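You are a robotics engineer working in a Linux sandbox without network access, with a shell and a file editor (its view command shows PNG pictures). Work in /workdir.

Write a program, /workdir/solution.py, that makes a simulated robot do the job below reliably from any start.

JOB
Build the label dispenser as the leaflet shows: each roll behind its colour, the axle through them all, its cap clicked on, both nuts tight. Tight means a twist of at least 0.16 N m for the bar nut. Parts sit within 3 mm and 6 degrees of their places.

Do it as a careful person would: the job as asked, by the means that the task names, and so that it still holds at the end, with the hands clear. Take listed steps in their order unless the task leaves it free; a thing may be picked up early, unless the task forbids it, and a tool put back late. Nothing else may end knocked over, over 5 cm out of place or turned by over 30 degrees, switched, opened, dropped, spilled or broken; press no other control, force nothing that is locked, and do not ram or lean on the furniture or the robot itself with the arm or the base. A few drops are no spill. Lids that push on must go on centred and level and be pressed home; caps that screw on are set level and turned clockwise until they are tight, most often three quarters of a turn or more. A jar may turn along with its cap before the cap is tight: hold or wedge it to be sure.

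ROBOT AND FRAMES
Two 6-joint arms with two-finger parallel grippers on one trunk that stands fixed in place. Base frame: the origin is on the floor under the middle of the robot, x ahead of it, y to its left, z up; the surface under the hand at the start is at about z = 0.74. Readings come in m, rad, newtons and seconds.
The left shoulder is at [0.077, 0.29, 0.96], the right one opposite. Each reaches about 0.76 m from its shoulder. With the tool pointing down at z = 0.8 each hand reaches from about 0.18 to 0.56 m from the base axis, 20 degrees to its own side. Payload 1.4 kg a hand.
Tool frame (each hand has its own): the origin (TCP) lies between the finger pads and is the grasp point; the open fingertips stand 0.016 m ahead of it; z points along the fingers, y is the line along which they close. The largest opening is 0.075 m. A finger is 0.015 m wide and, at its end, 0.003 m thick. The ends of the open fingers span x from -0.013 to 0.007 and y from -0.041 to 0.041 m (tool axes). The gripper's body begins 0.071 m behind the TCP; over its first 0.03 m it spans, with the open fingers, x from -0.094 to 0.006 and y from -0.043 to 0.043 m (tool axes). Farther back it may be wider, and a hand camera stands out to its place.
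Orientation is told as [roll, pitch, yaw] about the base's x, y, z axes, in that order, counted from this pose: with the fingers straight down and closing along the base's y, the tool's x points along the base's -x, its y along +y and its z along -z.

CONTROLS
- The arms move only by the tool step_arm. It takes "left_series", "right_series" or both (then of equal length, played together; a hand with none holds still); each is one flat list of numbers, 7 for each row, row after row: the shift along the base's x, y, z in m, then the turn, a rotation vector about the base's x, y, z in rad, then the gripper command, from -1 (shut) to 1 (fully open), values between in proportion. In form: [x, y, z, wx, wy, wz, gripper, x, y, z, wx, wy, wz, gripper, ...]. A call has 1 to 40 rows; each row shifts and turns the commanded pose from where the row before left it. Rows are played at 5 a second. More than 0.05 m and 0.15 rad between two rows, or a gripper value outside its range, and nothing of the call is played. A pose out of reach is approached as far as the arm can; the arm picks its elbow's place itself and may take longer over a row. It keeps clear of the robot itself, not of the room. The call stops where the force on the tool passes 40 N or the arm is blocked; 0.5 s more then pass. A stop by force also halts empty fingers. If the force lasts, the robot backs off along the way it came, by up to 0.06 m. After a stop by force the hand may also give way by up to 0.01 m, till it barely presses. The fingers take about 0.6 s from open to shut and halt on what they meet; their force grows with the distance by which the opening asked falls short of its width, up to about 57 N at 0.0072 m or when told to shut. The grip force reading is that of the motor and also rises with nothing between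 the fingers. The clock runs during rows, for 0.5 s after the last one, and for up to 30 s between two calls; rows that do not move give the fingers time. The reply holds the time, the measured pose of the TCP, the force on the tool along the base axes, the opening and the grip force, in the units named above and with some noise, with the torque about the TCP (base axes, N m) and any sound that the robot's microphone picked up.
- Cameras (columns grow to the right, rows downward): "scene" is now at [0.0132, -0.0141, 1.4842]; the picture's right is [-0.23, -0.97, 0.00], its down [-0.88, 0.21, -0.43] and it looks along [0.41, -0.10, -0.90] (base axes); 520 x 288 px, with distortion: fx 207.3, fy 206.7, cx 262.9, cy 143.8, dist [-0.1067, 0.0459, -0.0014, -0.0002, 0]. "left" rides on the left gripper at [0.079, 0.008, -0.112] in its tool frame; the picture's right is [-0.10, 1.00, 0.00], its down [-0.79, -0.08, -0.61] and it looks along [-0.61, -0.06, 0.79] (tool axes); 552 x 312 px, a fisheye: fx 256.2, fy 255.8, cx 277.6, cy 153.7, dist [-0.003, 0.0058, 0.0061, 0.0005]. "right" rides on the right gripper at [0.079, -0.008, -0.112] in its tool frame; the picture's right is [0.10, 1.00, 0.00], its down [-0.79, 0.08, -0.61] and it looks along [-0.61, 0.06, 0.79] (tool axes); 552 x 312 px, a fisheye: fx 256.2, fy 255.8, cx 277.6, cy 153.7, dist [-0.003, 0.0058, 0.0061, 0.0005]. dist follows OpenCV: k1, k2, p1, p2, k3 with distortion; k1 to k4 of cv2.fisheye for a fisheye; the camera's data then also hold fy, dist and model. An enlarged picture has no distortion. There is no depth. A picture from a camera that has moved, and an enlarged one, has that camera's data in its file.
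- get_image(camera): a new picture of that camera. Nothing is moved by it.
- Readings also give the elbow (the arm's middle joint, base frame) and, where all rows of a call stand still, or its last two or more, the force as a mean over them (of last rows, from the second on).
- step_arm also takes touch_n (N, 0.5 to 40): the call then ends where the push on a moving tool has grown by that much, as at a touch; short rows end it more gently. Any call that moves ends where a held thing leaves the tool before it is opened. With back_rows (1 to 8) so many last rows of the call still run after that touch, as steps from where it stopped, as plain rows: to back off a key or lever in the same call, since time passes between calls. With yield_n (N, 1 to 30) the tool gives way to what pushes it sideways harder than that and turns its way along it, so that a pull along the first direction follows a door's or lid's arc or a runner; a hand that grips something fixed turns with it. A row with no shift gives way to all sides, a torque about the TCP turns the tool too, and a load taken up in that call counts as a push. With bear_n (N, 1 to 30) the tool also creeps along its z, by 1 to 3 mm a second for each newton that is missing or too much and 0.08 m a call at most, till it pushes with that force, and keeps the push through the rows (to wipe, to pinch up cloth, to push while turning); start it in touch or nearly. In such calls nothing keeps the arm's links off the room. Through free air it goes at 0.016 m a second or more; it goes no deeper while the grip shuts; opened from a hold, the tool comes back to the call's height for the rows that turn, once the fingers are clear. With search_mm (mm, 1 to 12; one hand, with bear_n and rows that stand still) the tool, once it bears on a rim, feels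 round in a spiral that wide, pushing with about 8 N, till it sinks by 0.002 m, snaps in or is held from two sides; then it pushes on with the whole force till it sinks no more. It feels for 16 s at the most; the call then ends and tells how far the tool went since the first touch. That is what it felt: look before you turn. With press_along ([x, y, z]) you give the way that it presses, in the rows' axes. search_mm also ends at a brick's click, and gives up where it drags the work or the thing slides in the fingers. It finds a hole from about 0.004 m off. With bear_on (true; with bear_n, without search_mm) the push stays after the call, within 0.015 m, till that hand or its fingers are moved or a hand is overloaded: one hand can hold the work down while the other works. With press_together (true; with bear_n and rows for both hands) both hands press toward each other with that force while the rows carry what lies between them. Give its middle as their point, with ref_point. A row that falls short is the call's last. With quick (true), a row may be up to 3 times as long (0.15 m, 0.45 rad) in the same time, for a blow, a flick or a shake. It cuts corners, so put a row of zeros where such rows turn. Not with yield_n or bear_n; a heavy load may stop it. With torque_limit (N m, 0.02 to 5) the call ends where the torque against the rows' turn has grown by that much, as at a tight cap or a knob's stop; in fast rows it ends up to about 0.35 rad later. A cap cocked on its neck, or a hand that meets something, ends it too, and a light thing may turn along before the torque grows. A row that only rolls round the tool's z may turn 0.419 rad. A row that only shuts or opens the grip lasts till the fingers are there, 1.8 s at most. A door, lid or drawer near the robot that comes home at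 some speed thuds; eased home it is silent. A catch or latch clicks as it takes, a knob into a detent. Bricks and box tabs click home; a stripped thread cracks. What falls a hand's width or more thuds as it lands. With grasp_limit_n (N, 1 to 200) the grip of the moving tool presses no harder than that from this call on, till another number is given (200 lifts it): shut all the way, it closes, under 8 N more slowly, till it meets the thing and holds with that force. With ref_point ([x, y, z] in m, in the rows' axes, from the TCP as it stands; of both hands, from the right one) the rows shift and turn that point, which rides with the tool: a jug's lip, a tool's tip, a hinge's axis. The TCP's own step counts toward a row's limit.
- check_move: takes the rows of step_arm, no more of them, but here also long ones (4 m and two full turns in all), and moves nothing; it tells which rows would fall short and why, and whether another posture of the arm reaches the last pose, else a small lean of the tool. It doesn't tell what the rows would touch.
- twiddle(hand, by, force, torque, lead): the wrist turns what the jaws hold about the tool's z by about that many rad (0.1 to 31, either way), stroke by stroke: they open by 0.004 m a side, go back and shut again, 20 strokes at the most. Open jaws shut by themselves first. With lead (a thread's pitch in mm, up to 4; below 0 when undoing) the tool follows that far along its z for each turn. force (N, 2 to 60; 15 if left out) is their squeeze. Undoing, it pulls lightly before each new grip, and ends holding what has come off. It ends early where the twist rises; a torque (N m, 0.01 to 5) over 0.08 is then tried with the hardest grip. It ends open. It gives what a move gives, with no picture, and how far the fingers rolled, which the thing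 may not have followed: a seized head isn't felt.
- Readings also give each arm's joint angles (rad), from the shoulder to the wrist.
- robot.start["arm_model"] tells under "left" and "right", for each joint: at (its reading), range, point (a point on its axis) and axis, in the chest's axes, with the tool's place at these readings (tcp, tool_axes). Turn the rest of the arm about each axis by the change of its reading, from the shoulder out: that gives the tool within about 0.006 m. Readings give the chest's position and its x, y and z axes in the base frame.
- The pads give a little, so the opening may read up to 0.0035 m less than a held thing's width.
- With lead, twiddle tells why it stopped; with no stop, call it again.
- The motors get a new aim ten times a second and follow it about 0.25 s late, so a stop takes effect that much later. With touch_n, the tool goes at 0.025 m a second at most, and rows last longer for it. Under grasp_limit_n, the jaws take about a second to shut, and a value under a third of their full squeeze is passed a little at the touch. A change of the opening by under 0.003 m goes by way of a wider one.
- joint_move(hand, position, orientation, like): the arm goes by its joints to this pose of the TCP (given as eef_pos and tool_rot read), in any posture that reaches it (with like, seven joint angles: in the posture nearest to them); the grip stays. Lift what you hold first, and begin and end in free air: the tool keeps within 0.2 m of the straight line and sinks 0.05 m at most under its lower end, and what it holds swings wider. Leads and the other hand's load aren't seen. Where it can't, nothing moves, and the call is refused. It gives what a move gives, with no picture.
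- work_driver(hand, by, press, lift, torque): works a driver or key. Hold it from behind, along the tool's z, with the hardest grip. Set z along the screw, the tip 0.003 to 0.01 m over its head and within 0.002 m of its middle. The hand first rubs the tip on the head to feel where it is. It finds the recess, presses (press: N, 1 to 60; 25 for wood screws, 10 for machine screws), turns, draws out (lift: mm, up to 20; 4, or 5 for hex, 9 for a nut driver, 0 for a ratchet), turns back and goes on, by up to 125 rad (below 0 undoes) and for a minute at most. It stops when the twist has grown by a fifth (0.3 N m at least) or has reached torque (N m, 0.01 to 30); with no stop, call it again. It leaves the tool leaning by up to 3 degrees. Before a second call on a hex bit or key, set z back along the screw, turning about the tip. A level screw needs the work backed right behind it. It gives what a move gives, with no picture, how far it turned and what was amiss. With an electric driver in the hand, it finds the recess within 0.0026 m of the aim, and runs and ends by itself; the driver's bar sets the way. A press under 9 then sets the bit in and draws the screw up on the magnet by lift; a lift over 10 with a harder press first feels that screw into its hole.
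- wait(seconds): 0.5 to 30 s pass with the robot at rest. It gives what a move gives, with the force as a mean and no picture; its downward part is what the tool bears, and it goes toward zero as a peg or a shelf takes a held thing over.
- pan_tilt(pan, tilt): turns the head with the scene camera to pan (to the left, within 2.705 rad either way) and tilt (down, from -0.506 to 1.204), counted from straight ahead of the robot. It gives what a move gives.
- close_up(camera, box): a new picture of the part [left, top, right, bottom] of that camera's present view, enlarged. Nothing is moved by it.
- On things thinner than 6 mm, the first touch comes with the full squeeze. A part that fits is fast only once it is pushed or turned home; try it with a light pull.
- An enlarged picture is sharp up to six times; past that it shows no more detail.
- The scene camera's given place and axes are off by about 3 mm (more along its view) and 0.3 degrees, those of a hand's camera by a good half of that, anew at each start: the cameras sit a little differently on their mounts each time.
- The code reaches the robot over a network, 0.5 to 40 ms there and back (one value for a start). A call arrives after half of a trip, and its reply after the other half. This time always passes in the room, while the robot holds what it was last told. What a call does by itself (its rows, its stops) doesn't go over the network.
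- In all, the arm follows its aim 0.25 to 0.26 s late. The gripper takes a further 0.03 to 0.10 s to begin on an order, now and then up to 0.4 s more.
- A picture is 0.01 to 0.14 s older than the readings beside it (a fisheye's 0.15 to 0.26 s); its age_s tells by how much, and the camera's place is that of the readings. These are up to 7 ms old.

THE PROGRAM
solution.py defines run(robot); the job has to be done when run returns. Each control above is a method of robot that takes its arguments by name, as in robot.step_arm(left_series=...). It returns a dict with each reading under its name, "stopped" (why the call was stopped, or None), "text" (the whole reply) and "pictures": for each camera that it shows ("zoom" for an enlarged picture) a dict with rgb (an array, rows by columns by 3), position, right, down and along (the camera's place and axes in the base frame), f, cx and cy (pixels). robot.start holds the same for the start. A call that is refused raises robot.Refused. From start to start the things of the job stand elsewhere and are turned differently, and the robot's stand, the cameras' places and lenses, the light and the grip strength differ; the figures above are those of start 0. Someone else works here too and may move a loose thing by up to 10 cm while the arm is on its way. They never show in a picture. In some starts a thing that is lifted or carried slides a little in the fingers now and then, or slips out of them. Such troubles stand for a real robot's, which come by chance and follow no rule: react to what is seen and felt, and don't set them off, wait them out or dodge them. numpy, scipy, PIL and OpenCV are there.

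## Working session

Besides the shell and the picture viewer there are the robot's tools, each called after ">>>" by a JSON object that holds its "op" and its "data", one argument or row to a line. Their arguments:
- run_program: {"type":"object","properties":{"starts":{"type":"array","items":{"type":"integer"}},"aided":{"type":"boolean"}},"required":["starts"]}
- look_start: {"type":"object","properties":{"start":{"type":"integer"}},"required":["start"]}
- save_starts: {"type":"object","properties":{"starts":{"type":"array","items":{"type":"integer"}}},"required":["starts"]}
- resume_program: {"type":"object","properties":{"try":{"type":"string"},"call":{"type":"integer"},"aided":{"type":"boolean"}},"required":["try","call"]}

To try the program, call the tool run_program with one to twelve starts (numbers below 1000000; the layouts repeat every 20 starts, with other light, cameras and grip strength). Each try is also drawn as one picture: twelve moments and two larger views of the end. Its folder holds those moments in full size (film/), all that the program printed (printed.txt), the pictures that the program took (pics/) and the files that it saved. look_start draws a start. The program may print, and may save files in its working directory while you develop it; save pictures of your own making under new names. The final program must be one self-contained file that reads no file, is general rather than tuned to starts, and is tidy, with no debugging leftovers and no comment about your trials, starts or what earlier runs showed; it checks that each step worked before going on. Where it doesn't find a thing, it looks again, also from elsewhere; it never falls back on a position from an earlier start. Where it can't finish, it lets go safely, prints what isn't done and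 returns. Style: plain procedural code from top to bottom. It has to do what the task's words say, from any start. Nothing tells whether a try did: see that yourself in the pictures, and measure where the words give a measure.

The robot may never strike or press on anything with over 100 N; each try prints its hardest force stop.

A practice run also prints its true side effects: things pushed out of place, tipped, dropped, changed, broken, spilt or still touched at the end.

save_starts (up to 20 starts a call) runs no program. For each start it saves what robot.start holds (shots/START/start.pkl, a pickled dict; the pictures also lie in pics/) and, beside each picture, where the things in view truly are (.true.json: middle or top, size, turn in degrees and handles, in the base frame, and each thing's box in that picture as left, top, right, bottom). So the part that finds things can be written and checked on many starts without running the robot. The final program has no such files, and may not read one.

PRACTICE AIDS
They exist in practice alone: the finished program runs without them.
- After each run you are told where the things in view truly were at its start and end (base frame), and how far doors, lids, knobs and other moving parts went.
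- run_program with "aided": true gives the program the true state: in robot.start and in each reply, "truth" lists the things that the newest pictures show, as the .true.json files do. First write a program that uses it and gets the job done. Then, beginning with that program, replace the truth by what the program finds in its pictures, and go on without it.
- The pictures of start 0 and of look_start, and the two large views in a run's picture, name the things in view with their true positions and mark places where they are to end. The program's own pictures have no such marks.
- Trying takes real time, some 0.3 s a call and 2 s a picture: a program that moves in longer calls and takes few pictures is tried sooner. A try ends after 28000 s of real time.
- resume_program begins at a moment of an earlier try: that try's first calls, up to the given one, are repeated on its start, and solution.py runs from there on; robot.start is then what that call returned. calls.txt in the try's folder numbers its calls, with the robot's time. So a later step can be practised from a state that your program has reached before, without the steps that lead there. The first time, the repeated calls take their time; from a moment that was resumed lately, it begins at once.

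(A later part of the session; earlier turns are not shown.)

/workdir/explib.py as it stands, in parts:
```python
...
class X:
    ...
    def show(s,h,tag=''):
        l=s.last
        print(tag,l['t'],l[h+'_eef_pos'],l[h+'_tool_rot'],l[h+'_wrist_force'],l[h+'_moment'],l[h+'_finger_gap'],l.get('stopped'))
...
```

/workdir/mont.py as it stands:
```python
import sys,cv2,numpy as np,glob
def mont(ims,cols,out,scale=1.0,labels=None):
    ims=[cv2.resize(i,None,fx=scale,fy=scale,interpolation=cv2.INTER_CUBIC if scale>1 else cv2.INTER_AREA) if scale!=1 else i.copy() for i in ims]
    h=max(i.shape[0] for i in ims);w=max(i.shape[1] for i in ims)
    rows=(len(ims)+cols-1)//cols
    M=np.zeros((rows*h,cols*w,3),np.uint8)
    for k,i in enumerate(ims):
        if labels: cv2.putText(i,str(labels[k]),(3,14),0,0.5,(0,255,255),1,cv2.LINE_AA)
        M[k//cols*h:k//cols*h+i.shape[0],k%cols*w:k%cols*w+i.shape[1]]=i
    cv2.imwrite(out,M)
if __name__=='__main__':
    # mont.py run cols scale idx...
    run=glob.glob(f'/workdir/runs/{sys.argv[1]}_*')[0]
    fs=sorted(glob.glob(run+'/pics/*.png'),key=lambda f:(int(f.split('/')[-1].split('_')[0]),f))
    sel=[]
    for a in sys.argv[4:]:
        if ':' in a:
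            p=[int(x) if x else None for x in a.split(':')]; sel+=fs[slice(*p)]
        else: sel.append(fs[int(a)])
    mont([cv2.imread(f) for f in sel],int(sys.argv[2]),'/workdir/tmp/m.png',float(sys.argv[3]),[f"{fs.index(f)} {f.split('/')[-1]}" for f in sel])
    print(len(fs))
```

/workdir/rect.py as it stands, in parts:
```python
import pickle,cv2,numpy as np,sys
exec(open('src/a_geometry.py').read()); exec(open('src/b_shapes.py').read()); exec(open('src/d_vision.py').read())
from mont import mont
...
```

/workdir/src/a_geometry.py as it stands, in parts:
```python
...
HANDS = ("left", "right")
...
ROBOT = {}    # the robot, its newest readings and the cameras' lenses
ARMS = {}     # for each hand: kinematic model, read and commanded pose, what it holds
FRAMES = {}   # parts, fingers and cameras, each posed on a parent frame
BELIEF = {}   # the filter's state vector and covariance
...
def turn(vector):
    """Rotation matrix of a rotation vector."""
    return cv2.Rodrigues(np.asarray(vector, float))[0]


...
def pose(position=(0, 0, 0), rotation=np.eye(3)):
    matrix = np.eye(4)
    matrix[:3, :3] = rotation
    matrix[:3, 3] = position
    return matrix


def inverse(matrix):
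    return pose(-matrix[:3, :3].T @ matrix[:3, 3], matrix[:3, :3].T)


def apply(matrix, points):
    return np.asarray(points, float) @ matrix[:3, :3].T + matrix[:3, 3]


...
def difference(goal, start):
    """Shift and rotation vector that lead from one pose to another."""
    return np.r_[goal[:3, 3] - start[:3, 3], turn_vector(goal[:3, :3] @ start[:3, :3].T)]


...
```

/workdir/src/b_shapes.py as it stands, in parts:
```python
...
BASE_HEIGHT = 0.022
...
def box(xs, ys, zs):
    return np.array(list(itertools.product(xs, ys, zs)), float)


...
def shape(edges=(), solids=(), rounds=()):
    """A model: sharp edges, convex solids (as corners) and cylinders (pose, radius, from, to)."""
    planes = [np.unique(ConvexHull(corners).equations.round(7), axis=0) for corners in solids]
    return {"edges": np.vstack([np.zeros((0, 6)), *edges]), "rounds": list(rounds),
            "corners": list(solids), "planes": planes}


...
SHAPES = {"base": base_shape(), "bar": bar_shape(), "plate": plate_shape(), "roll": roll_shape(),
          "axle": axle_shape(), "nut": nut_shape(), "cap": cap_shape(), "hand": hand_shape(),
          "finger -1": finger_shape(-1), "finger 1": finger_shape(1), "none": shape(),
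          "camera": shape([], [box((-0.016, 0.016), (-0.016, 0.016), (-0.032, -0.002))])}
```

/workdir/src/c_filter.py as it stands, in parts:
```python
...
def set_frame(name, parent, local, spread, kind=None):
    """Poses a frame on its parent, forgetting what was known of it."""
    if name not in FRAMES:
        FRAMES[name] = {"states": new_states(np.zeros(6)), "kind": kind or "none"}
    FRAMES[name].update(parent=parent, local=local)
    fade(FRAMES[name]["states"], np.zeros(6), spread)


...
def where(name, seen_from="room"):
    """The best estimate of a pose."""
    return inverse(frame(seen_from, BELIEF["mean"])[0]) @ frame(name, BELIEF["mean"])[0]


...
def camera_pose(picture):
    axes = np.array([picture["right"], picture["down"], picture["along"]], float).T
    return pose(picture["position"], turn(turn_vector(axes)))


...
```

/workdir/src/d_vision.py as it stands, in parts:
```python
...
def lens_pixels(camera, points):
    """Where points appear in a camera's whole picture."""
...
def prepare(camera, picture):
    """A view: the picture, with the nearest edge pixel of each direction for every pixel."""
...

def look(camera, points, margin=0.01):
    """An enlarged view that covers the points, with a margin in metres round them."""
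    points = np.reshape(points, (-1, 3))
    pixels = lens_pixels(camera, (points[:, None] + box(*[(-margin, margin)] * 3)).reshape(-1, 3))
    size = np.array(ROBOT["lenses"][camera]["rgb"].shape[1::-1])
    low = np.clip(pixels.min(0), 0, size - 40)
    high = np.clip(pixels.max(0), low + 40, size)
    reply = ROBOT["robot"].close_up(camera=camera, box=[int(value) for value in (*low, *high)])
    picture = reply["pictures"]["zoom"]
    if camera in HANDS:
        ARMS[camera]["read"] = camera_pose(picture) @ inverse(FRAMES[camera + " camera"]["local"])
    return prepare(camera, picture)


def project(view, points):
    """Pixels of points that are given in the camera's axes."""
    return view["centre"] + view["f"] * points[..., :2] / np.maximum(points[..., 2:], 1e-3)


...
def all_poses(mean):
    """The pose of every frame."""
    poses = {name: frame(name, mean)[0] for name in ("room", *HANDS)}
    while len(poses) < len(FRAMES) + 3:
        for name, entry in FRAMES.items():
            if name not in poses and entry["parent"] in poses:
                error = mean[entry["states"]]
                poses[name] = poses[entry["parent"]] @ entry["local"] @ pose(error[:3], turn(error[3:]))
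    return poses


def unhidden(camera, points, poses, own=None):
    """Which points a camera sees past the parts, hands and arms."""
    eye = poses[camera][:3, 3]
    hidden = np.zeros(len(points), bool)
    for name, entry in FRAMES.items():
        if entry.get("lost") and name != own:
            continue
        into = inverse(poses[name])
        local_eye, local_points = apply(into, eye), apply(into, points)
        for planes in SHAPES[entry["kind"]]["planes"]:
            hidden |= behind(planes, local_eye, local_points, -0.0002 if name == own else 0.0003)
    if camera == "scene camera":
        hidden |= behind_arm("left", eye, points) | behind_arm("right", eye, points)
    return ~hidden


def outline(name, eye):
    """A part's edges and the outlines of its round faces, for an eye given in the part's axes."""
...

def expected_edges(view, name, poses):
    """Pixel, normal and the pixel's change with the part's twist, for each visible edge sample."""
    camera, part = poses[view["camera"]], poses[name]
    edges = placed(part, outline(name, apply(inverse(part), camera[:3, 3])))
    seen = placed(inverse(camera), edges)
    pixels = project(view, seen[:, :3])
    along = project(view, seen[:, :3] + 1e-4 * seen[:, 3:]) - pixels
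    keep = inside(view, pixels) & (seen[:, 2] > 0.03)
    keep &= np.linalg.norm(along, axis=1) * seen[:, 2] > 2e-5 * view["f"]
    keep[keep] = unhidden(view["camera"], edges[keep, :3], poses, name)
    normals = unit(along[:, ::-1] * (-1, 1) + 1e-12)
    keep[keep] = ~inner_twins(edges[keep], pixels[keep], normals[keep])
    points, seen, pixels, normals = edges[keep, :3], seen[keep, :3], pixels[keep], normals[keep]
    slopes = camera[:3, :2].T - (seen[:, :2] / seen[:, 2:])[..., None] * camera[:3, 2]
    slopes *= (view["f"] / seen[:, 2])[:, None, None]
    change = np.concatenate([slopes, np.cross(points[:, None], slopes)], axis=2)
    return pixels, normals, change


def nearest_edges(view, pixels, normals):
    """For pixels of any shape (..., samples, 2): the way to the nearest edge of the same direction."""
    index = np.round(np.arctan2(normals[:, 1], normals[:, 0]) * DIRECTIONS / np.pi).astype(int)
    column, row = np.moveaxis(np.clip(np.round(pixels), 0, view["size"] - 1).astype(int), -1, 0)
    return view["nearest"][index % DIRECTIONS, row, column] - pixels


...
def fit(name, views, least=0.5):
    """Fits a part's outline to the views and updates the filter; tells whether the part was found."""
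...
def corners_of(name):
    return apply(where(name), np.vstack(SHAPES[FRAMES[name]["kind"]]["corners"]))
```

```bash
cd /workdir && for s in 3 6 8 15 1 13; do echo == $s; grep -v '^#' runs/010_start$s/log.txt | grep -v SNAP | sed "s/{'share'://; s/'count'://; s/'surprise'://" | cut -c1-150 | grep -v finger; done; python3 - <<'E'
import pickle,numpy as np
from mont import mont
ims=[]
for s in (3,6,8,15,1,13):
    k=pickle.load(open(f'/workdir/runs/010_start{s}/keep.pkl','rb')); ims.append(np.ascontiguousarray(k['full']['rgb'][...,::-1]))
mont(ims,2,'/workdir/tmp/m.png',1.5)
E
```

```text
== 3
   fit1 base ['s'] ok  0.98,  552.0,  0.44} moved [-1.69  1.26  0.1   0.05  0.01  0.1 ] 0.07s
   fit2 base ['l'] ok  0.98,  541.0,  2.3} moved [ 7.11 11.92 -4.32  1.2   0.75  1.28] 0.12s
   fit3 base ['l'] ok  0.99,  474.0,  2.27} moved [-4.23 -0.58 -2.4   0.97  0.41 -0.02] 0.06s
   fit4 base ['l'] ok  0.98,  384.0,  1.37} moved [-4.37 -1.32 -0.73  0.09  0.49 -0.18] 0.07s
left [  6.7  -16.6    4.7  -31.12  -0.59 -22.56] [ 0.    0.83  1.02 12.44 10.63  0.  ] [ 0.75 -1.62 -1.83  0.05  1.17 -0.83]
   fit7 base ['r'] ok  0.97,  543.0,  1.84} moved [-9.5   4.85 -2.38  2.91  1.2  -3.1 ] 0.14s
   fit8 base ['r'] ok  0.98,  383.0,  2.1} moved [-0.56 -1.63 -3.83 -0.29  0.11  0.07] 0.13s
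   fit9 base ['r'] ok  0.98,  484.0,  1.32} moved [-0.91 -0.6  -1.95 -0.06  0.1   0.2 ] 0.07s
right [ -5.42  -0.02  -7.1    5.61  20.67 -74.63] [ 0.    0.76  0.99 12.64 10.42  0.  ] [-0.54  0.46  0.76 -0.68  1.42  2.95]
[333.84  -2.41 771.3    0.     0.    -0.21]
== 6
   fit1 base ['s'] ok  0.99,  552.0,  1.26} moved [-4.83 -1.87  3.09 -0.01  0.01 -0.45] 0.10s
   fit2 base ['l'] ok  0.98,  528.0,  2.21} moved [ -3.85 -11.38   6.16  -3.48  -0.17   3.05] 0.19s
   fit3 base ['l'] ok  0.96,  536.0,  1.09} moved [-2.19 -0.53 -1.86  0.07  0.18 -0.17] 0.07s
   fit4 base ['l'] ok  0.97,  386.0,  2.13} moved [ 1.26  0.37 -2.04 -0.32 -0.14 -0.36] 0.07s
left [ -8.88   4.28 -11.66  38.43   1.43 -66.04] [ 0.    0.86  0.96 11.22  9.86  0.  ] [ 1.12 -0.33  1.47  1.15  0.06  0.81]
   fit7 base ['r'] ok  0.97,  541.0,  2.72} moved [ -7.11  -1.77 -12.24   0.29   3.18   0.39] 0.14s
   fit8 base ['r'] ok  0.97,  383.0,  1.74} moved [ 2.45 -4.08 -0.05 -0.11 -0.21  0.24] 0.08s
   fit9 base ['r'] ok  0.99,  416.0,  1.95} moved [ 2.51  2.06  0.61 -0.23 -0.3   0.37] 0.05s
right [ 22.59 -25.19  12.1  -17.06  48.42   8.71] [ 0.    0.93  1.03 12.02  9.41  0.  ] [-0.83 -0.81  2.61 -1.22  0.74  3.26]
[429.98 -99.52 771.51   0.     0.     0.07]
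== 8
   fit1 base ['s'] ok  0.99,  552.0,  1.32} moved [-4.33  3.97 -4.54  0.2   0.15 -0.14] 0.06s
   fit2 base ['l'] ok  0.56,  522.0,  2.22} moved [ -1.11 -32.14  13.54  -6.4    0.46   2.03] 0.14s
   fit3 base ['l'] ok  0.97,  530.0,  3.5} moved [-4.57  0.98 -0.24  0.07 -0.3   0.36] 0.08s
   fit4 base ['l'] ok  0.96,  388.0,  3.38} moved [-4.93 -3.24 -2.3  -0.63  0.37 -0.33] 0.08s
left [-10.75  13.08  -8.7   68.93  28.73 -66.79] [ 0.    1.01  0.97 11.11 10.92  0.  ] [ 2.18 -0.78 -3.88  4.4  -0.03 -0.62]
   fit7 base ['r'] ok  0.99,  551.0,  2.68} moved [ 0.32 -5.67 -6.55 -0.88  1.92  1.14] 0.13s
   fit8 base ['r'] ok  0.97,  385.0,  1.44} moved [-1.73  1.56  1.23  0.21  0.4   0.07] 0.07s
   fit9 base ['r'] ok  0.99,  418.0,  1.63} moved [ 1.57  2.76  1.39 -0.05 -0.21  0.33] 0.07s
right [ 16.36 -29.31  17.8  -26.5   17.32  34.15] [ 0.    1.05  1.03 12.87 10.6   0.  ] [-1.24 -2.41 -1.25  2.01 -0.43 -0.19]
[ 379.82 -147.01  769.49   -0.      0.      0.28]
== 15
   fit1 base ['s'] ok  1.0,  553.0,  0.93} moved [-5.14 -1.22  0.25 -0.03  0.12 -0.11] 0.09s
   fit2 base ['l'] ok  0.98,  543.0,  1.41} moved [ 4.92 -9.92  6.14 -0.69 -1.72 -0.39] 0.12s
   fit3 base ['l'] ok  0.98,  531.0,  1.15} moved [-1.54  0.24 -2.04  0.13  0.14 -0.31] 0.06s
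   fit4 base ['l'] ok  0.98,  384.0,  1.21} moved [-2.64 -1.59 -0.86 -0.2   0.24 -0.1 ] 0.08s
left [-11.65   1.43  -5.55  31.76 -12.18   5.11] [ 0.    0.88  0.99 12.7  10.08  0.  ] [ 1.24 -1.14 -1.75  2.37  0.35 -0.37]
   fit7 base ['r'] ok  0.97,  543.0,  1.49} moved [ 2.31  5.29  6.76  0.91 -1.62 -1.05] 0.13s
   fit8 base ['r'] ok  0.97,  388.0,  2.26} moved [ 0.48  1.12 -3.23  0.23  0.19  0.33] 0.06s
   fit9 base ['r'] ok  0.98,  537.0,  0.54} moved [-0.47  0.5   0.41  0.02  0.02  0.  ] 0.07s
right [-11.78  -4.42   1.61  19.89 -20.62 -24.02] [ 0.    0.76  1.01 11.19 10.59  0.  ] [ 0.59 -0.27  2.49  2.9   0.94  0.93]
[426.69  50.28 771.57   0.     0.    -0.06]
== 1
   fit1 base ['s'] ok  1.0,  552.0,  1.01} moved [-0.98  0.98 -4.95  0.05  0.06  0.23] 0.09s
   fit2 base ['l'] ok  0.97,  535.0,  2.95} moved [  5.35  18.47 -11.46   4.36   1.14  -2.34] 0.13s
   fit3 base ['l'] ok  0.98,  537.0,  0.76} moved [-0.8  -1.    0.86 -0.04  0.08 -0.14] 0.07s
   fit4 base ['l'] ok  0.93,  394.0,  1.59} moved [-2.64  0.51 -1.43  0.23  0.54 -0.33] 0.08s
left [ 18.18 -20.12   5.69 -39.17  22.57  61.92] [ 0.    1.03  1.02 10.67 10.68  0.  ] [-0.92 -1.7   0.34  0.69  1.15  0.49]
   fit7 base ['r'] ok  0.97,  544.0,  1.02} moved [-2.7  -3.08 -1.19  0.84  0.25 -2.28] 0.09s
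   fit8 base ['r'] ok  0.98,  387.0,  2.03} moved [-2.91  0.67 -3.82 -0.49  0.38  0.17] 0.08s
   fit9 base ['r'] ok  1.0,  415.0,  1.85} moved [-1.3   0.33 -1.26 -0.18  0.1   0.54] 0.06s
right [ -9.71  -5.64  -0.45  -9.9   -7.63 -51.65] [ 0.    0.67  1.02 11.48  9.69  0.  ] [-0.46  1.17 -1.63  0.05  1.76  4.11]
[ 334.27 -102.35  770.18    0.      0.     -0.01]
== 13
   fit1 base ['s'] ok  0.99,  553.0,  1.06} moved [ 1.6   4.55  0.58  0.09 -0.1   0.47] 0.07s
   fit2 base ['l'] ok  0.97,  545.0,  1.83} moved [ -3.18  10.97 -13.5    2.68   1.99  -1.4 ] 0.13s
   fit3 base ['l'] ok  0.95,  533.0,  0.81} moved [ 1.28  0.44  1.12  0.08 -0.17  0.09] 0.05s
   fit4 base ['l'] ok  0.89,  393.0,  1.37} moved [-3.22 -0.62 -1.24  0.03  0.76 -0.15] 0.05s
left [  7.66 -23.39   6.05 -34.23  10.86  26.84] [ 0.    0.99  1.02 12.16 10.9   0.  ] [1.25 0.39 0.58 2.   2.52 2.83]
   fit7 base ['r'] ok  0.97,  545.0,  0.95} moved [-4.97 -9.79 -9.56 -0.88  0.74 -1.08] 0.13s
   fit8 base ['r'] ok  0.98,  386.0,  1.14} moved [-0.03  2.66 -0.76  0.2  -0.02  0.24] 0.08s
   fit9 base ['r'] ok  0.97,  534.0,  1.48} moved [-1.62 -0.38  0.74 -0.11  0.06  0.07] 0.06s
right [ -3.74  -5.15 -11.29 -10.51  -2.13 -20.17] [ 0.    0.96  0.97 12.11 10.15  0.  ] [ 1.59  2.24 -1.79  1.33  2.63  2.74]
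[436.     0.04 770.58  -0.     0.     0.1 ]
```

View /workdir/tmp/m.png

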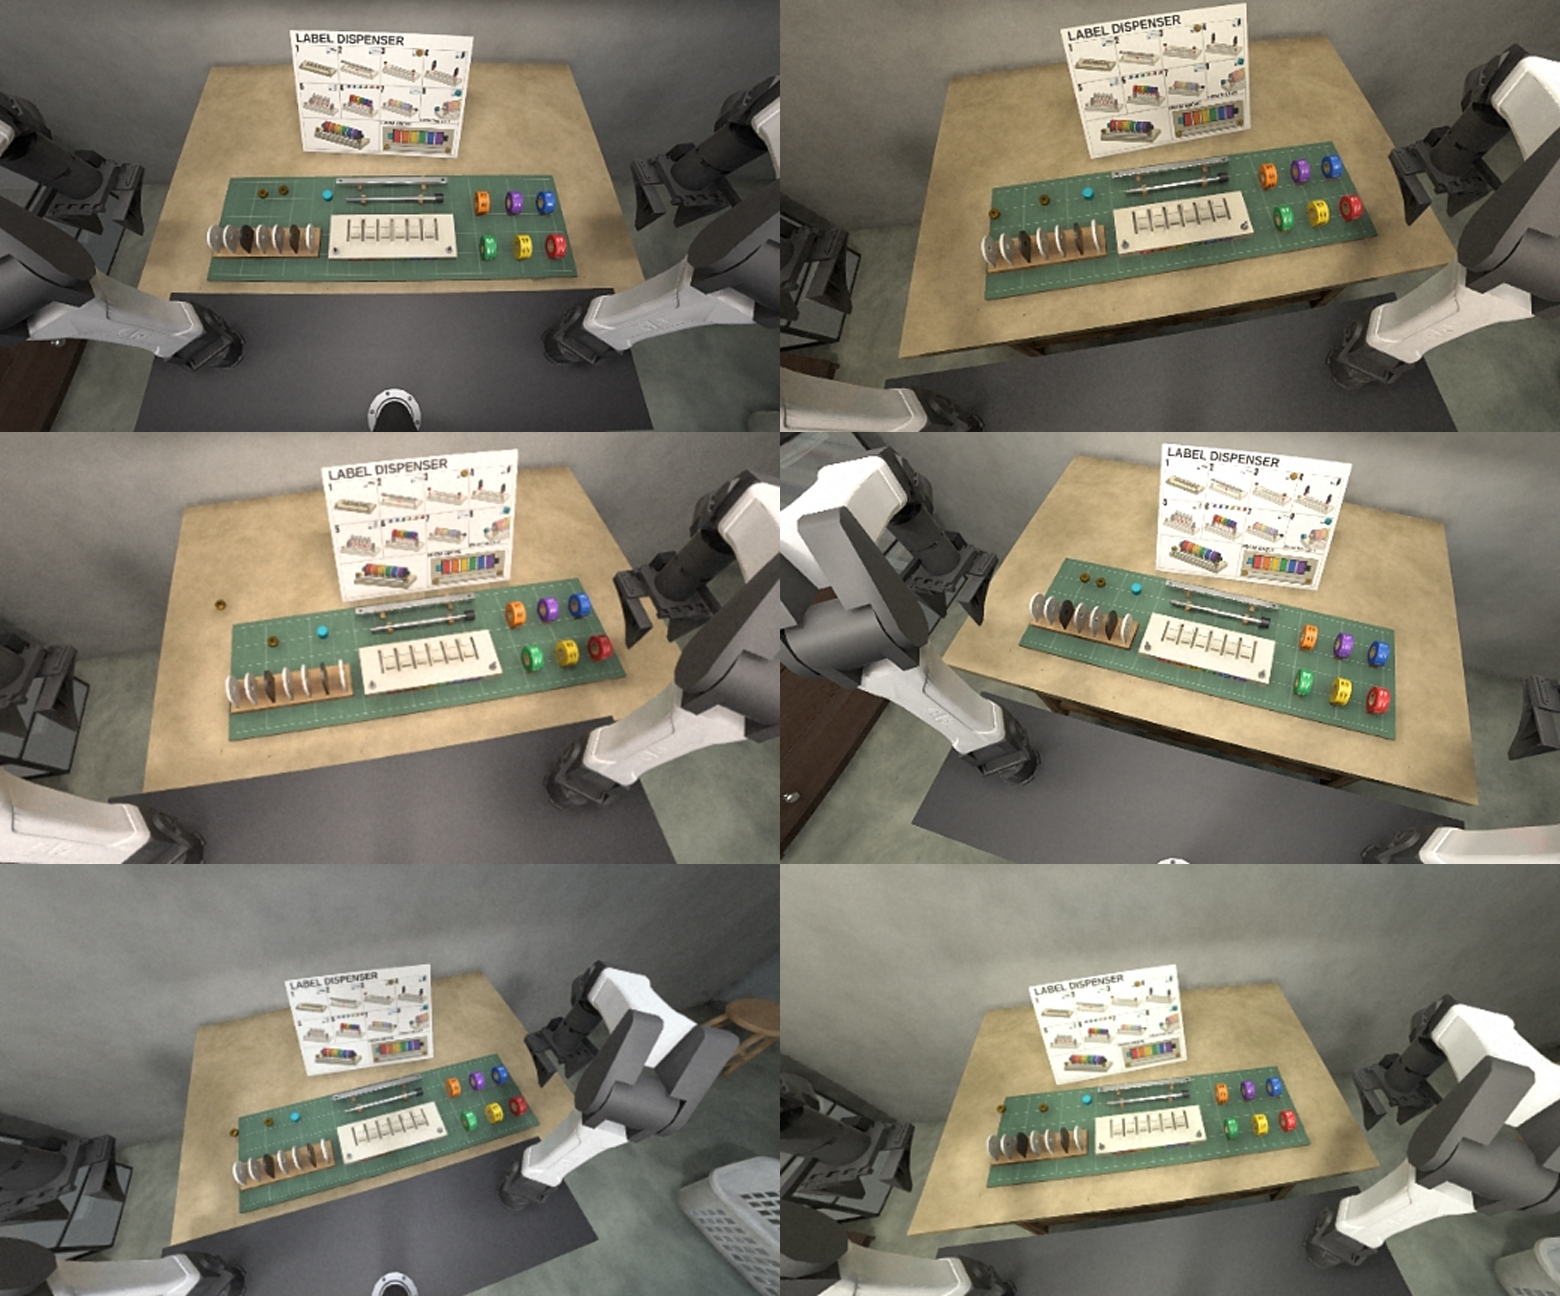

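```bash
cd /workdir && cat > off.py <<'E'
# offline harness: load library + snapshot + tiles
import pickle,glob,sys,time,os
import numpy as np
for p in sorted(glob.glob('/workdir/src/[a-z]_*.py')): exec(open(p).read())
from mont import mont
np.set_printoptions(precision=2,suppress=True,linewidth=200)
def log(*a): print(*a)
def mm(v):
    v=np.asarray(v,float); return np.r_[v[:3]*1e3,np.degrees(v[3:])].round(2)
def pm(T): return mm(difference(T,pose()))
def load(run,tag):
    a=pickle.load(open(f'/workdir/runs/{run}/snap_{tag}.pkl','rb'))
    for t,v in zip((ROBOT,ARMS,FRAMES,BELIEF),a): t.clear(); t.update(v)
def asview(v): return prepare(v['camera'].split()[0],dict(rgb=v['rgb'],f=v['f'],cx=v['centre'][0],cy=v['centre'][1]))
E
cat > t1.py <<'E'
exec(open('off.py').read())
ims=[]
for s in (3,6,8,15,1,13):
    load(f'010_start{s}','parked'); k=pickle.load(open(f'runs/010_start{s}/keep.pkl','rb'))
    V=k['tiles']; out=[]
    def col(p):
        for v in V:
            px=project(v,apply(inverse(where('scene camera')),p))
            if (px>8).all() and (px<np.array(v['rgb'].shape[1::-1])-8).all():
                c=cv2.GaussianBlur(v['rgb'],(0,0),2)[int(px[1]),int(px[0])]
                h=cv2.cvtColor(c[None,None].astype(np.float32)/255,cv2.COLOR_RGB2HSV)[0,0]; return f'{h[0]:.0f}/{h[1]:.2f}/{h[2]:.2f}'
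    for n in ['red roll','orange roll','yellow roll','green roll','blue roll','purple roll','cap','bar','axle','plate 1','plate 2']:
        out.append(n[:3]+' '+str(col(where(n)[:3,3])))
    B=where('base')
    for n,p in (('base',(-0.045,0,0)),('mat',(-0.09,0.02,-0.022)),('table',(0.2,0.3,-0.022))): out.append(n+' '+str(col(apply(B,p))))
    print(s,[round(v['f']) for v in V][::3],' '.join(out))
    if s in(8,13): ims+=[np.ascontiguousarray(V[i]['rgb'][...,::-1]) for i in (7,6,5,3,2,0)]
mont(ims,3,'tmp/m.png')
E
python3 t1.py
```

```text
3 [923, 922, 1124] red 2/0.71/0.63 ora 27/0.74/0.90 yel 51/0.65/0.93 gre 136/0.49/0.65 blu 221/0.67/0.64 pur 273/0.52/0.71 cap 188/0.72/0.68 bar 24/0.06/0.62 axl 36/0.03/0.65 pla 35/0.18/0.48 pla 32/0.36/0.14 base 39/0.16/0.88 mat 126/0.19/0.39 table 39/0.36/0.61
6 [816, 705, 909] red 18/0.65/0.38 ora 26/0.82/0.55 yel 46/0.78/0.51 gre 124/0.50/0.38 blu 30/0.15/0.25 pur 326/0.30/0.30 cap 184/0.71/0.68 bar 40/0.12/0.60 axl 48/0.06/0.68 pla 47/0.12/0.78 pla 38/0.29/0.34 base 41/0.21/0.83 mat 111/0.22/0.38 table 40/0.39/0.65
8 [828, 724, 924] red 2/0.73/0.58 ora 36/0.53/0.99 yel 49/0.71/0.95 gre 136/0.50/0.82 blu 221/0.60/0.64 pur 277/0.46/0.84 cap 186/0.69/0.82 bar 29/0.12/0.71 axl 105/0.15/0.43 pla 33/0.29/0.69 pla 32/0.48/0.44 base 38/0.17/1.00 mat 117/0.18/0.46 table 35/0.37/0.76
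15 [623, 783, 892] red 6/0.72/0.59 ora 33/0.54/0.98 yel 54/0.61/0.82 gre 136/0.49/0.82 blu 220/0.60/0.52 pur 275/0.48/0.69 cap 185/0.72/0.80 bar 38/0.09/0.82 axl 86/0.09/0.62 pla 42/0.21/0.67 pla 33/0.42/0.27 base 56/0.07/1.00 mat 118/0.20/0.54 table 39/0.35/0.73
1 [770, 547, 801] red 1/0.72/0.50 ora 30/0.63/0.94 yel 52/0.65/0.86 gre 142/0.53/0.74 blu 221/0.72/0.62 pur 268/0.54/0.75 cap 190/0.73/0.84 bar 220/0.02/0.66 axl 144/0.03/0.60 pla 47/0.11/0.67 pla 32/0.27/0.35 base 49/0.10/0.85 mat 140/0.21/0.38 table 40/0.28/0.75
13 [794, 701, 957] red 2/0.55/0.91 ora 31/0.67/0.75 yel 53/0.66/0.67 gre 133/0.21/0.83 blu 218/0.35/0.84 pur 273/0.28/0.78 cap 184/0.69/0.78 bar 77/0.07/0.74 axl 75/0.04/0.79 pla 48/0.22/0.56 pla 40/0.37/0.22 base 60/0.10/1.00 mat 122/0.22/0.55 table 43/0.35/0.76
```

View /workdir/tmp/m.png

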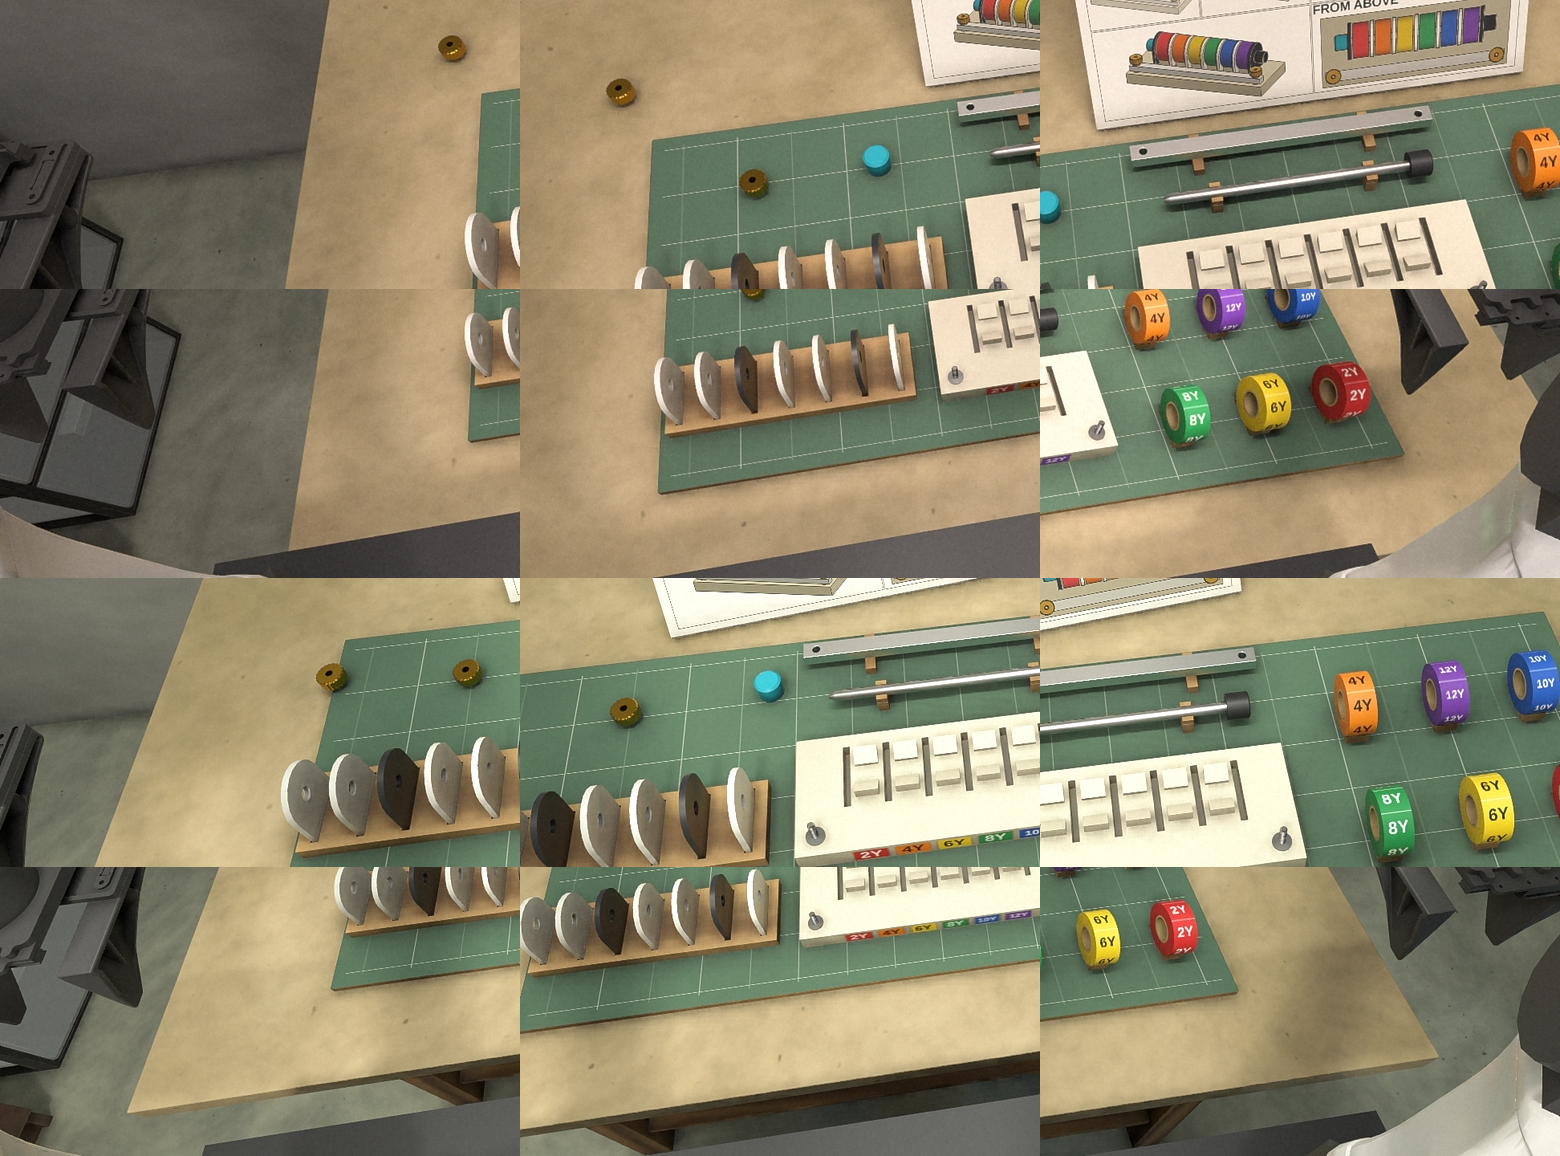

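```bash
cd /workdir && python3 - <<'E'
p='src/d_vision.py'; s=open(p).read()
old=s[s.index("def look("):s.index("def project(")]
new='''def pixel_box(camera, points, margin):
    """The corners of the part of a camera's picture that covers the points and a margin round them."""
    points = np.reshape(points, (-1, 1, 3)) + box(*[(-margin, margin)] * 3)
    pixels = lens_pixels(camera, points.reshape(-1, 3))
    size = np.array(ROBOT["lenses"][camera]["rgb"].shape[1::-1])
    low = np.clip(pixels.min(0), 0, size - 40)
    return low, np.clip(pixels.max(0), low + 40, size)


def enlarge(camera, low, high):
    reply = ROBOT["robot"].close_up(camera=camera, box=[int(value) for value in (*low, *high)])
    picture = reply["pictures"]["zoom"]
    if camera in HANDS:
        ARMS[camera]["read"] = camera_pose(picture) @ inverse(FRAMES[camera + " camera"]["local"])
    return picture


def look(camera, points, margin=0.01):
    """An enlarged view that covers the points, with a margin in metres round them."""
    return prepare(camera, enlarge(camera, *pixel_box(camera, points, margin)))


def stitch(pictures, points):
    """One view of the points, put together from enlarged pictures of the scene camera."""
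    focus = 850.0
    seen = apply(inverse(where("scene camera")), points)
    pixels = focus * np.clip(seen[:, :2] / seen[:, 2:], -1.3, 1.3)
    size = np.ptp(pixels, axis=0).astype(int)
    total, weight = np.zeros((size[1], size[0], 3)), np.full((size[1], size[0], 1), 1e-6)
    for picture in pictures:
        scale = focus / picture["f"]
        shift = -pixels.min(0) - scale * np.array([picture["cx"], picture["cy"]])
        warp = np.c_[scale * np.eye(2), shift]
        share = np.outer(*map(np.bartlett, picture["rgb"].shape[:2]))
        share = cv2.warpAffine(share, warp, size)[..., None]
        total += share * cv2.warpAffine(picture["rgb"], warp, size, flags=cv2.INTER_CUBIC)
        weight += share
    centre = -pixels.min(0)
    return prepare("scene", {"rgb": np.uint8(total / weight), "f": focus, "cx": centre[0], "cy": centre[1]})


def overview(points):
    """A sharp view of a wide area from the scene camera."""
    low, high = pixel_box("scene", points, 0)
    tile = np.minimum((140, 78), high - low)
    starts = [np.linspace(first, last, int(np.ceil((last - first) / (0.8 * length))) + 1)
              for first, last, length in zip(low, high - tile, tile)]
    return stitch([enlarge("scene", start, start + tile) for start in itertools.product(*starts)], points)


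'''
s=s.replace(old,new)
s=s.replace('''def expected_edges(view, name, poses):
    """Pixel, normal and the pixel's change with the part's twist, for each visible edge sample."""''','''def visible_edges(view, name, poses):
    """Point, pixel and normal in the picture of each edge sample that a view should show."""''')
s=s.replace('''    points, seen, pixels, normals = edges[keep, :3], seen[keep, :3], pixels[keep], normals[keep]
''','''    return edges[keep, :3], pixels[keep], normals[keep]


def expected_edges(view, name, poses):
    """Pixel, normal and the pixel's change with the part's twist, for each visible edge sample."""
    points, pixels, normals = visible_edges(view, name, poses)
    camera = poses[view["camera"]]
    seen = apply(inverse(camera), points)
''')
s=s.replace('''    for name, entry in FRAMES.items():
        if entry.get("lost") and name != own:
            continue
        into = inverse(poses[name])''','''    for name, entry in FRAMES.items():
        if name not in poses or entry["lost"] and name != own:
            continue
        into = inverse(poses[name])''')
s=s.replace('''    if camera == "scene camera":
''','''    if camera == "scene camera" and "left" in poses:
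''')
open(p,'w').write(s)
p='src/c_filter.py'; s=open(p).read()
s=s.replace("FRAMES[name].update(parent=parent, local=local)","FRAMES[name].update(parent=parent, local=local, lost=False)")
open(p,'w').write(s)
E
git init -q 2>/dev/null; mv src/f_handling.py src/g_handling.py
cat > src/f_search.py <<'E'


# ---------------------------------------------------------------- finding the parts

def colours(view, name):
    """Hue in degrees, saturation and brightness of the pixels that a part should cover."""
    pixels = project(view, apply(inverse(where(view["camera"])), corners_of(name)))
    mask = np.zeros(view["rgb"].shape[:2], np.uint8)
    cv2.fillConvexPoly(mask, cv2.convexHull(pixels.astype(np.int32)), 1)
    return hsv(view["rgb"][cv2.erode(mask, None) > 0])


def hsv(samples):
    samples = np.vstack([samples, np.zeros(3)]).astype(np.float32)
    return cv2.cvtColor(samples[None] / 255, cv2.COLOR_RGB2HSV)[0].T


def main_hue(hue, saturation, brightness):
    """The hue of the most vivid pixels."""
    total = np.sum((saturation ** 2 * brightness) ** 3 * np.exp(1j * np.radians(hue)))
    return np.angle(total, deg=True) % 360


def hue_gap(first, second):
    return np.abs((first - second + 180) % 360 - 180)


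def colour_fits(view, name):
    """Whether the pixels under a part have the colour of its kind."""
    hue, saturation, brightness = colours(view, name)
    kind = FRAMES[name]["kind"]
    if kind == "cap":
        return np.mean((hue_gap(hue, 187) < 20) & (saturation > 0.4)) > 0.5
    if kind == "nut":
        return np.mean((hue_gap(hue, 40) < 20) & (saturation > 0.6)) > 0.4
    if kind == "roll":
        like = hue_gap(hue, FRAMES[name].get("hue", main_hue(hue, saturation, brightness))) < 12
        return np.mean(like & (saturation > 0.45)) > 0.3
    return kind == "axle" or np.median(saturation) < 0.45


def outline_scores(view, name, rotation, places, tolerance):
    """For many places of a part, how much of its outline has an edge within the tolerance."""
    camera = where(view["camera"])
    distance = np.linalg.norm(places.mean(0) - camera[:3, 3])
    cells = np.round(places[:, :2] / (distance / 5)) @ (1, 1000)
    scores = np.zeros(len(places))
    for cell in np.unique(cells):
        middle = places[cells == cell].mean(0)
        points, _, normals = visible_edges(view, name, {view["camera"]: camera, name: pose(middle, rotation)})
        if len(points) > 20:
            some = ROBOT["random"].permutation(len(points))[:80]
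            pixels = project(view, apply(inverse(camera), places[cells == cell, None] + points[some] - middle))
            misses = np.square(nearest_edges(view, pixels, normals[some])).sum(2)
            scores[cells == cell] = np.mean(1 / (1 + misses / (tolerance * view["f"] / distance) ** 2), axis=1)
    return scores


def sightings(view, name, area, rests, step):
    """The likeliest poses of a part in an area (xs, ys), given the (height, rotation) it may rest in."""
    grid = np.stack(np.meshgrid(*[np.arange(*limits, step) for limits in area]), -1)
    found = []
    for height, rotation in rests:
        places = np.c_[grid.reshape(-1, 2), np.full(grid[..., 0].size, height)]
        scores = outline_scores(view, name, rotation, places, 0.7 * step).reshape(grid.shape[:2])
        peaks = np.flatnonzero(scores == cv2.dilate(scores, np.ones((7, 7))))
        found += [(scores.flat[k], pose(places[k], rotation)) for k in peaks if scores.flat[k] > 0.3]
    return [place for _, place in sorted(found, key=lambda entry: -entry[0])]


def is_taken(name, point):
    """Whether a point lies in a part that is already known."""
    for other, entry in FRAMES.items():
        if other != name and not entry["lost"] and entry["parent"] not in HANDS:
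            local = apply(inverse(where(other)), point)
            if any((planes @ (*local, 1)).max() < 0.006 for planes in SHAPES[entry["kind"]]["planes"]):
                return True
    return False


def confirm(view, name, candidates, spread, least):
    """Fits a part at the first of the candidate poses that has its colour and its outline."""
    tries = 0
    for candidate in candidates[:60]:
        set_frame(name, "room", candidate, spread)
        if not is_taken(name, candidate[:3, 3]) and colour_fits(view, name):
            tries += 1
            if fit(name, [view], least):
                return True
        if tries > 8:
            break
    FRAMES[name]["lost"] = True
    return False
E
cat > t2.py <<'E'
exec(open('off.py').read())
for s in (3,6,8,15,1,13):
    load(f'010_start{s}','parked'); k=pickle.load(open(f'runs/010_start{s}/keep.pkl','rb'))
    for e in FRAMES.values(): e['lost']=False
    T={n:where(n) for n in FRAMES if FRAMES[n]['kind'] in('base','bar','axle','plate','roll','cap')}
    for n in T: FRAMES[n]['lost']=True
    for n in('nut 1','nut 2'): set_frame(n,'room',pose(),np.zeros(6),'nut'); FRAMES[n]['lost']=True
    v=stitch([dict(rgb=t['rgb'],f=t['f'],cx=t['centre'][0],cy=t['centre'][1]) for t in k['tiles']],box((0.19,0.62),(-0.62,0.62),(0.75,0.82)))
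    t0=time.time()
    c=sightings(v,'base',((0.25,0.5),(-0.25,0.2)),[(0.765,turn(a*Z)) for a in np.arange(-10,11)*0.05],0.005)
    print(s,v['size'],'base',confirm(v,'base',c,[0.005,0.005,0.01,1e-4,1e-4,0.03],0.85),FRAMES['base']['match'],mm(difference(where('base'),T['base'])),round(time.time()-t0,1))
    B=where('base'); x,y,z=B[:3,3]; z-=BASE_HEIGHT; R=B[:3,:3]; area=((x-0.12,x+0.22),(y-0.5,y+0.6))
    for kind,h,names in(('bar',0.016,['bar']),('axle',0.019,['axle']),('plate',0.046,[f'plate {i}' for i in range(1,8)]),('roll',0.03,[n for n in T if 'roll' in n]),('cap',0.01,['cap']),('nut',0,['nut 1','nut 2'])):
        t0=time.time(); c=sightings(v,names[0],area,[(z+h,R)],0.0025); out=[]
        for n in names:
            ok=confirm(v,n,c,[0.003,0.003,0.002,0.02,0.02,0.02],0.6)
            d=min([np.linalg.norm(where(n,'base')[:3,3]-(inverse(T['base'])@T[m])[:3,3]) for m in T if FRAMES[m]['kind']==kind] or [0])
            rank=np.argmin([np.linalg.norm(q[:3,3]-where(n)[:3,3]) for q in c])
            hs=colours(v,n)
            out.append(f"{'' if ok else 'FAIL'}r{rank} {FRAMES[n]['match']['share']:.2f} {d*1e3:.1f}"+(f" h{main_hue(*hs):.0f}" if kind=='roll' else f" v{np.median(hs[2]):.2f}" if kind=='plate' else f" {pm(where(n,'base'))}" if kind=='nut' else ''))
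        print('  ',kind,round(time.time()-t0,1),' | '.join(out))
    if s==1: cv2.imwrite('tmp/m.png',v['rgb'][...,::-1])
E
python3 t2.py
```

```text
3 [1564  450] base True {'share': np.float64(0.9981884057971014), 'count': 552, 'surprise': np.float64(0.9151488186858354)} [ 0.36  0.54 -1.12  0.   -0.    0.07] 2.0
   bar 0.6 r0 0.97 1.8
   axle 0.6 r0 0.81 6.0
   plate 0.8 r0 0.83 3.8 v0.48 | r1 0.63 186.5 v0.44 | r2 0.85 5.0 v0.36 | r4 0.78 3.7 v0.38 | r5 0.77 3.4 v0.35 | r7 0.78 2.4 v0.14 | r8 0.79 5.4 v0.37
   roll 0.7 r0 0.94 3.5 h49 | r1 0.89 3.4 h221 | r2 0.88 2.7 h1 | r3 0.94 2.8 h138 | r4 0.91 3.5 h273 | r5 0.97 2.4 h27
   cap 0.5 r0 0.93 4.4
   nut 0.5 r0 0.88 0.0 [116.82 274.7  -24.98  -0.17   0.06  -0.08] | r1 0.91 0.0 [109.21 327.04 -25.28  -0.13   0.2   -0.07]
6 [1586  660] base True {'share': np.float64(0.9764492753623188), 'count': 552, 'surprise': np.float64(1.0548908687172711)} [-3.72 -3.45  0.99  0.   -0.   -0.44] 1.7
   bar 0.6 r0 0.98 1.5
   axle 0.5 r0 0.83 7.8
   plate 0.7 r0 0.87 1.1 v0.58 | r1 0.79 1.6 v0.41 | r3 0.83 1.5 v0.44 | r4 0.90 1.7 v0.29 | r5 0.79 4.2 v0.43 | r6 0.91 3.4 v0.42 | r7 0.74 89.7 v0.42
   roll 0.6 r0 0.91 1.8 h220 | r1 0.89 1.6 h278 | r2 0.86 0.7 h133 | r3 0.97 1.6 h28 | r4 0.94 0.7 h48 | r5 0.94 0.8 h3
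   cap 0.5 r0 0.96 2.2
   nut 0.6 r0 0.92 0.0 [ 99.96 299.76 -23.43  -0.11   0.05  -0.04] | r1 0.91 0.0 [ 82.72 414.33 -22.89  -0.49  -0.04  -0.04]
8 [1574  643] base True {'share': np.float64(0.9927667269439421), 'count': 553, 'surprise': np.float64(0.38018208799756475)} [-3.08  4.29 -5.12  0.   -0.   -0.21] 1.8
   bar 0.7 r0 0.99 1.6
   axle 0.6 r0 0.83 7.2
   plate 0.9 r0 0.86 39.3 v0.34 | r2 0.83 4.7 v0.93 | r3 0.82 3.9 v0.49 | r4 0.76 4.0 v0.51 | r5 0.64 109.8 v0.50 | r6 0.89 3.0 v0.55 | r7 0.87 4.4 v0.29
   roll 0.8 r0 0.90 2.7 h277 | r1 0.90 2.6 h221 | r2 0.92 2.3 h47 | r3 0.88 2.1 h2 | r4 0.86 2.1 h136 | r5 0.93 2.0 h28
   cap 0.4 r0 0.92 3.2
   nut 0.6 r0 0.80 0.0 [217.85 457.63 -24.73  -0.1    0.14  -0.13] | r1 0.80 0.0 [ 94.34 332.88 -24.93  -0.1   -0.04  -0.12]
15 [1569  763] base True {'share': np.float64(0.9945750452079566), 'count': 553, 'surprise': np.float64(0.7429536570221089)} [-3.72 -0.33 -1.04 -0.   -0.   -0.12] 1.6
   bar 0.4 r0 0.99 2.0
   axle 0.6 r0 0.70 7.3
   plate 0.7 r0 0.90 2.5 v0.63 | r1 0.79 3.3 v0.27 | r2 0.73 4.5 v0.46 | r3 0.77 2.4 v0.49 | r4 0.76 2.3 v0.19 | r5 0.74 4.2 v0.47 | r6 0.82 2.8 v0.54
   roll 1.0 r0 0.94 3.0 h220 | r1 0.89 2.1 h2 | r2 0.99 1.6 h30 | r3 0.92 1.0 h137 | r4 1.00 2.0 h50 | r5 0.91 0.9 h275
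   cap 0.5 r0 0.96 2.7
   nut 0.6 r0 0.92 0.0 [103.24 345.47 -23.2   -0.33   0.28  -0.14] | r1 0.91 0.0 [ 99.67 299.68 -23.68  -0.19   0.14  -0.14]
1 [1619  813] base True {'share': np.float64(0.9981884057971014), 'count': 552, 'surprise': np.float64(0.3330558266002991)} [-1.81  0.41 -5.19  0.   -0.    0.21] 1.8
   bar 0.6 r0 0.98 1.5
   axle 0.6 r1 0.82 17.8
   plate 0.7 r0 0.86 3.7 v0.47 | r1 0.91 4.4 v0.50 | r2 0.90 3.7 v0.33 | r3 0.83 5.7 v0.45 | r4 0.83 6.1 v0.24 | r5 0.88 3.4 v0.62 | r6 0.80 6.0 v0.47
   roll 0.8 r0 0.90 4.0 h1 | r1 0.93 3.1 h51 | r2 0.84 4.0 h221 | r3 0.91 3.5 h29 | r4 0.86 4.0 h269 | r5 0.85 3.6 h141
   cap 0.6 r0 0.89 4.3
   nut 0.6 r0 0.99 0.0 [116.64 335.06 -25.47  -0.16  -0.08  -0.19] | r15 0.70 0.0 [  50.66 -214.94  -25.5     0.07   -0.26   -0.18]
13 [1656  630] base True {'share': np.float64(0.9801084990958409), 'count': 553, 'surprise': np.float64(0.748044765820858)} [ 1.92  4.57 -0.44  0.   -0.    0.42] 1.6
   bar 0.5 r0 0.98 1.4
   axle 0.5 r0 0.82 22.9
   plate 0.9 r0 0.91 2.4 v0.65 | r1 0.77 1.1 v0.30 | r2 0.79 1.2 v0.45 | r3 0.66 191.2 v0.52 | r4 0.83 3.0 v0.47 | r6 0.78 1.3 v0.42 | r7 0.83 3.6 v0.49
   roll 1.0 r0 0.96 1.7 h51 | r1 0.91 1.7 h219 | r2 0.86 1.9 h135 | r3 0.87 1.6 h3 | r4 0.91 2.1 h274 | r5 0.99 1.5 h30
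   cap 0.4 r0 0.95 2.9
   nut 0.7 r0 0.86 0.0 [ 99.85 299.65 -23.97  -0.09   0.07  -0.12] | r1 0.90 0.0 [113.78 426.2  -23.75  -0.5   -0.02  -0.11]
```

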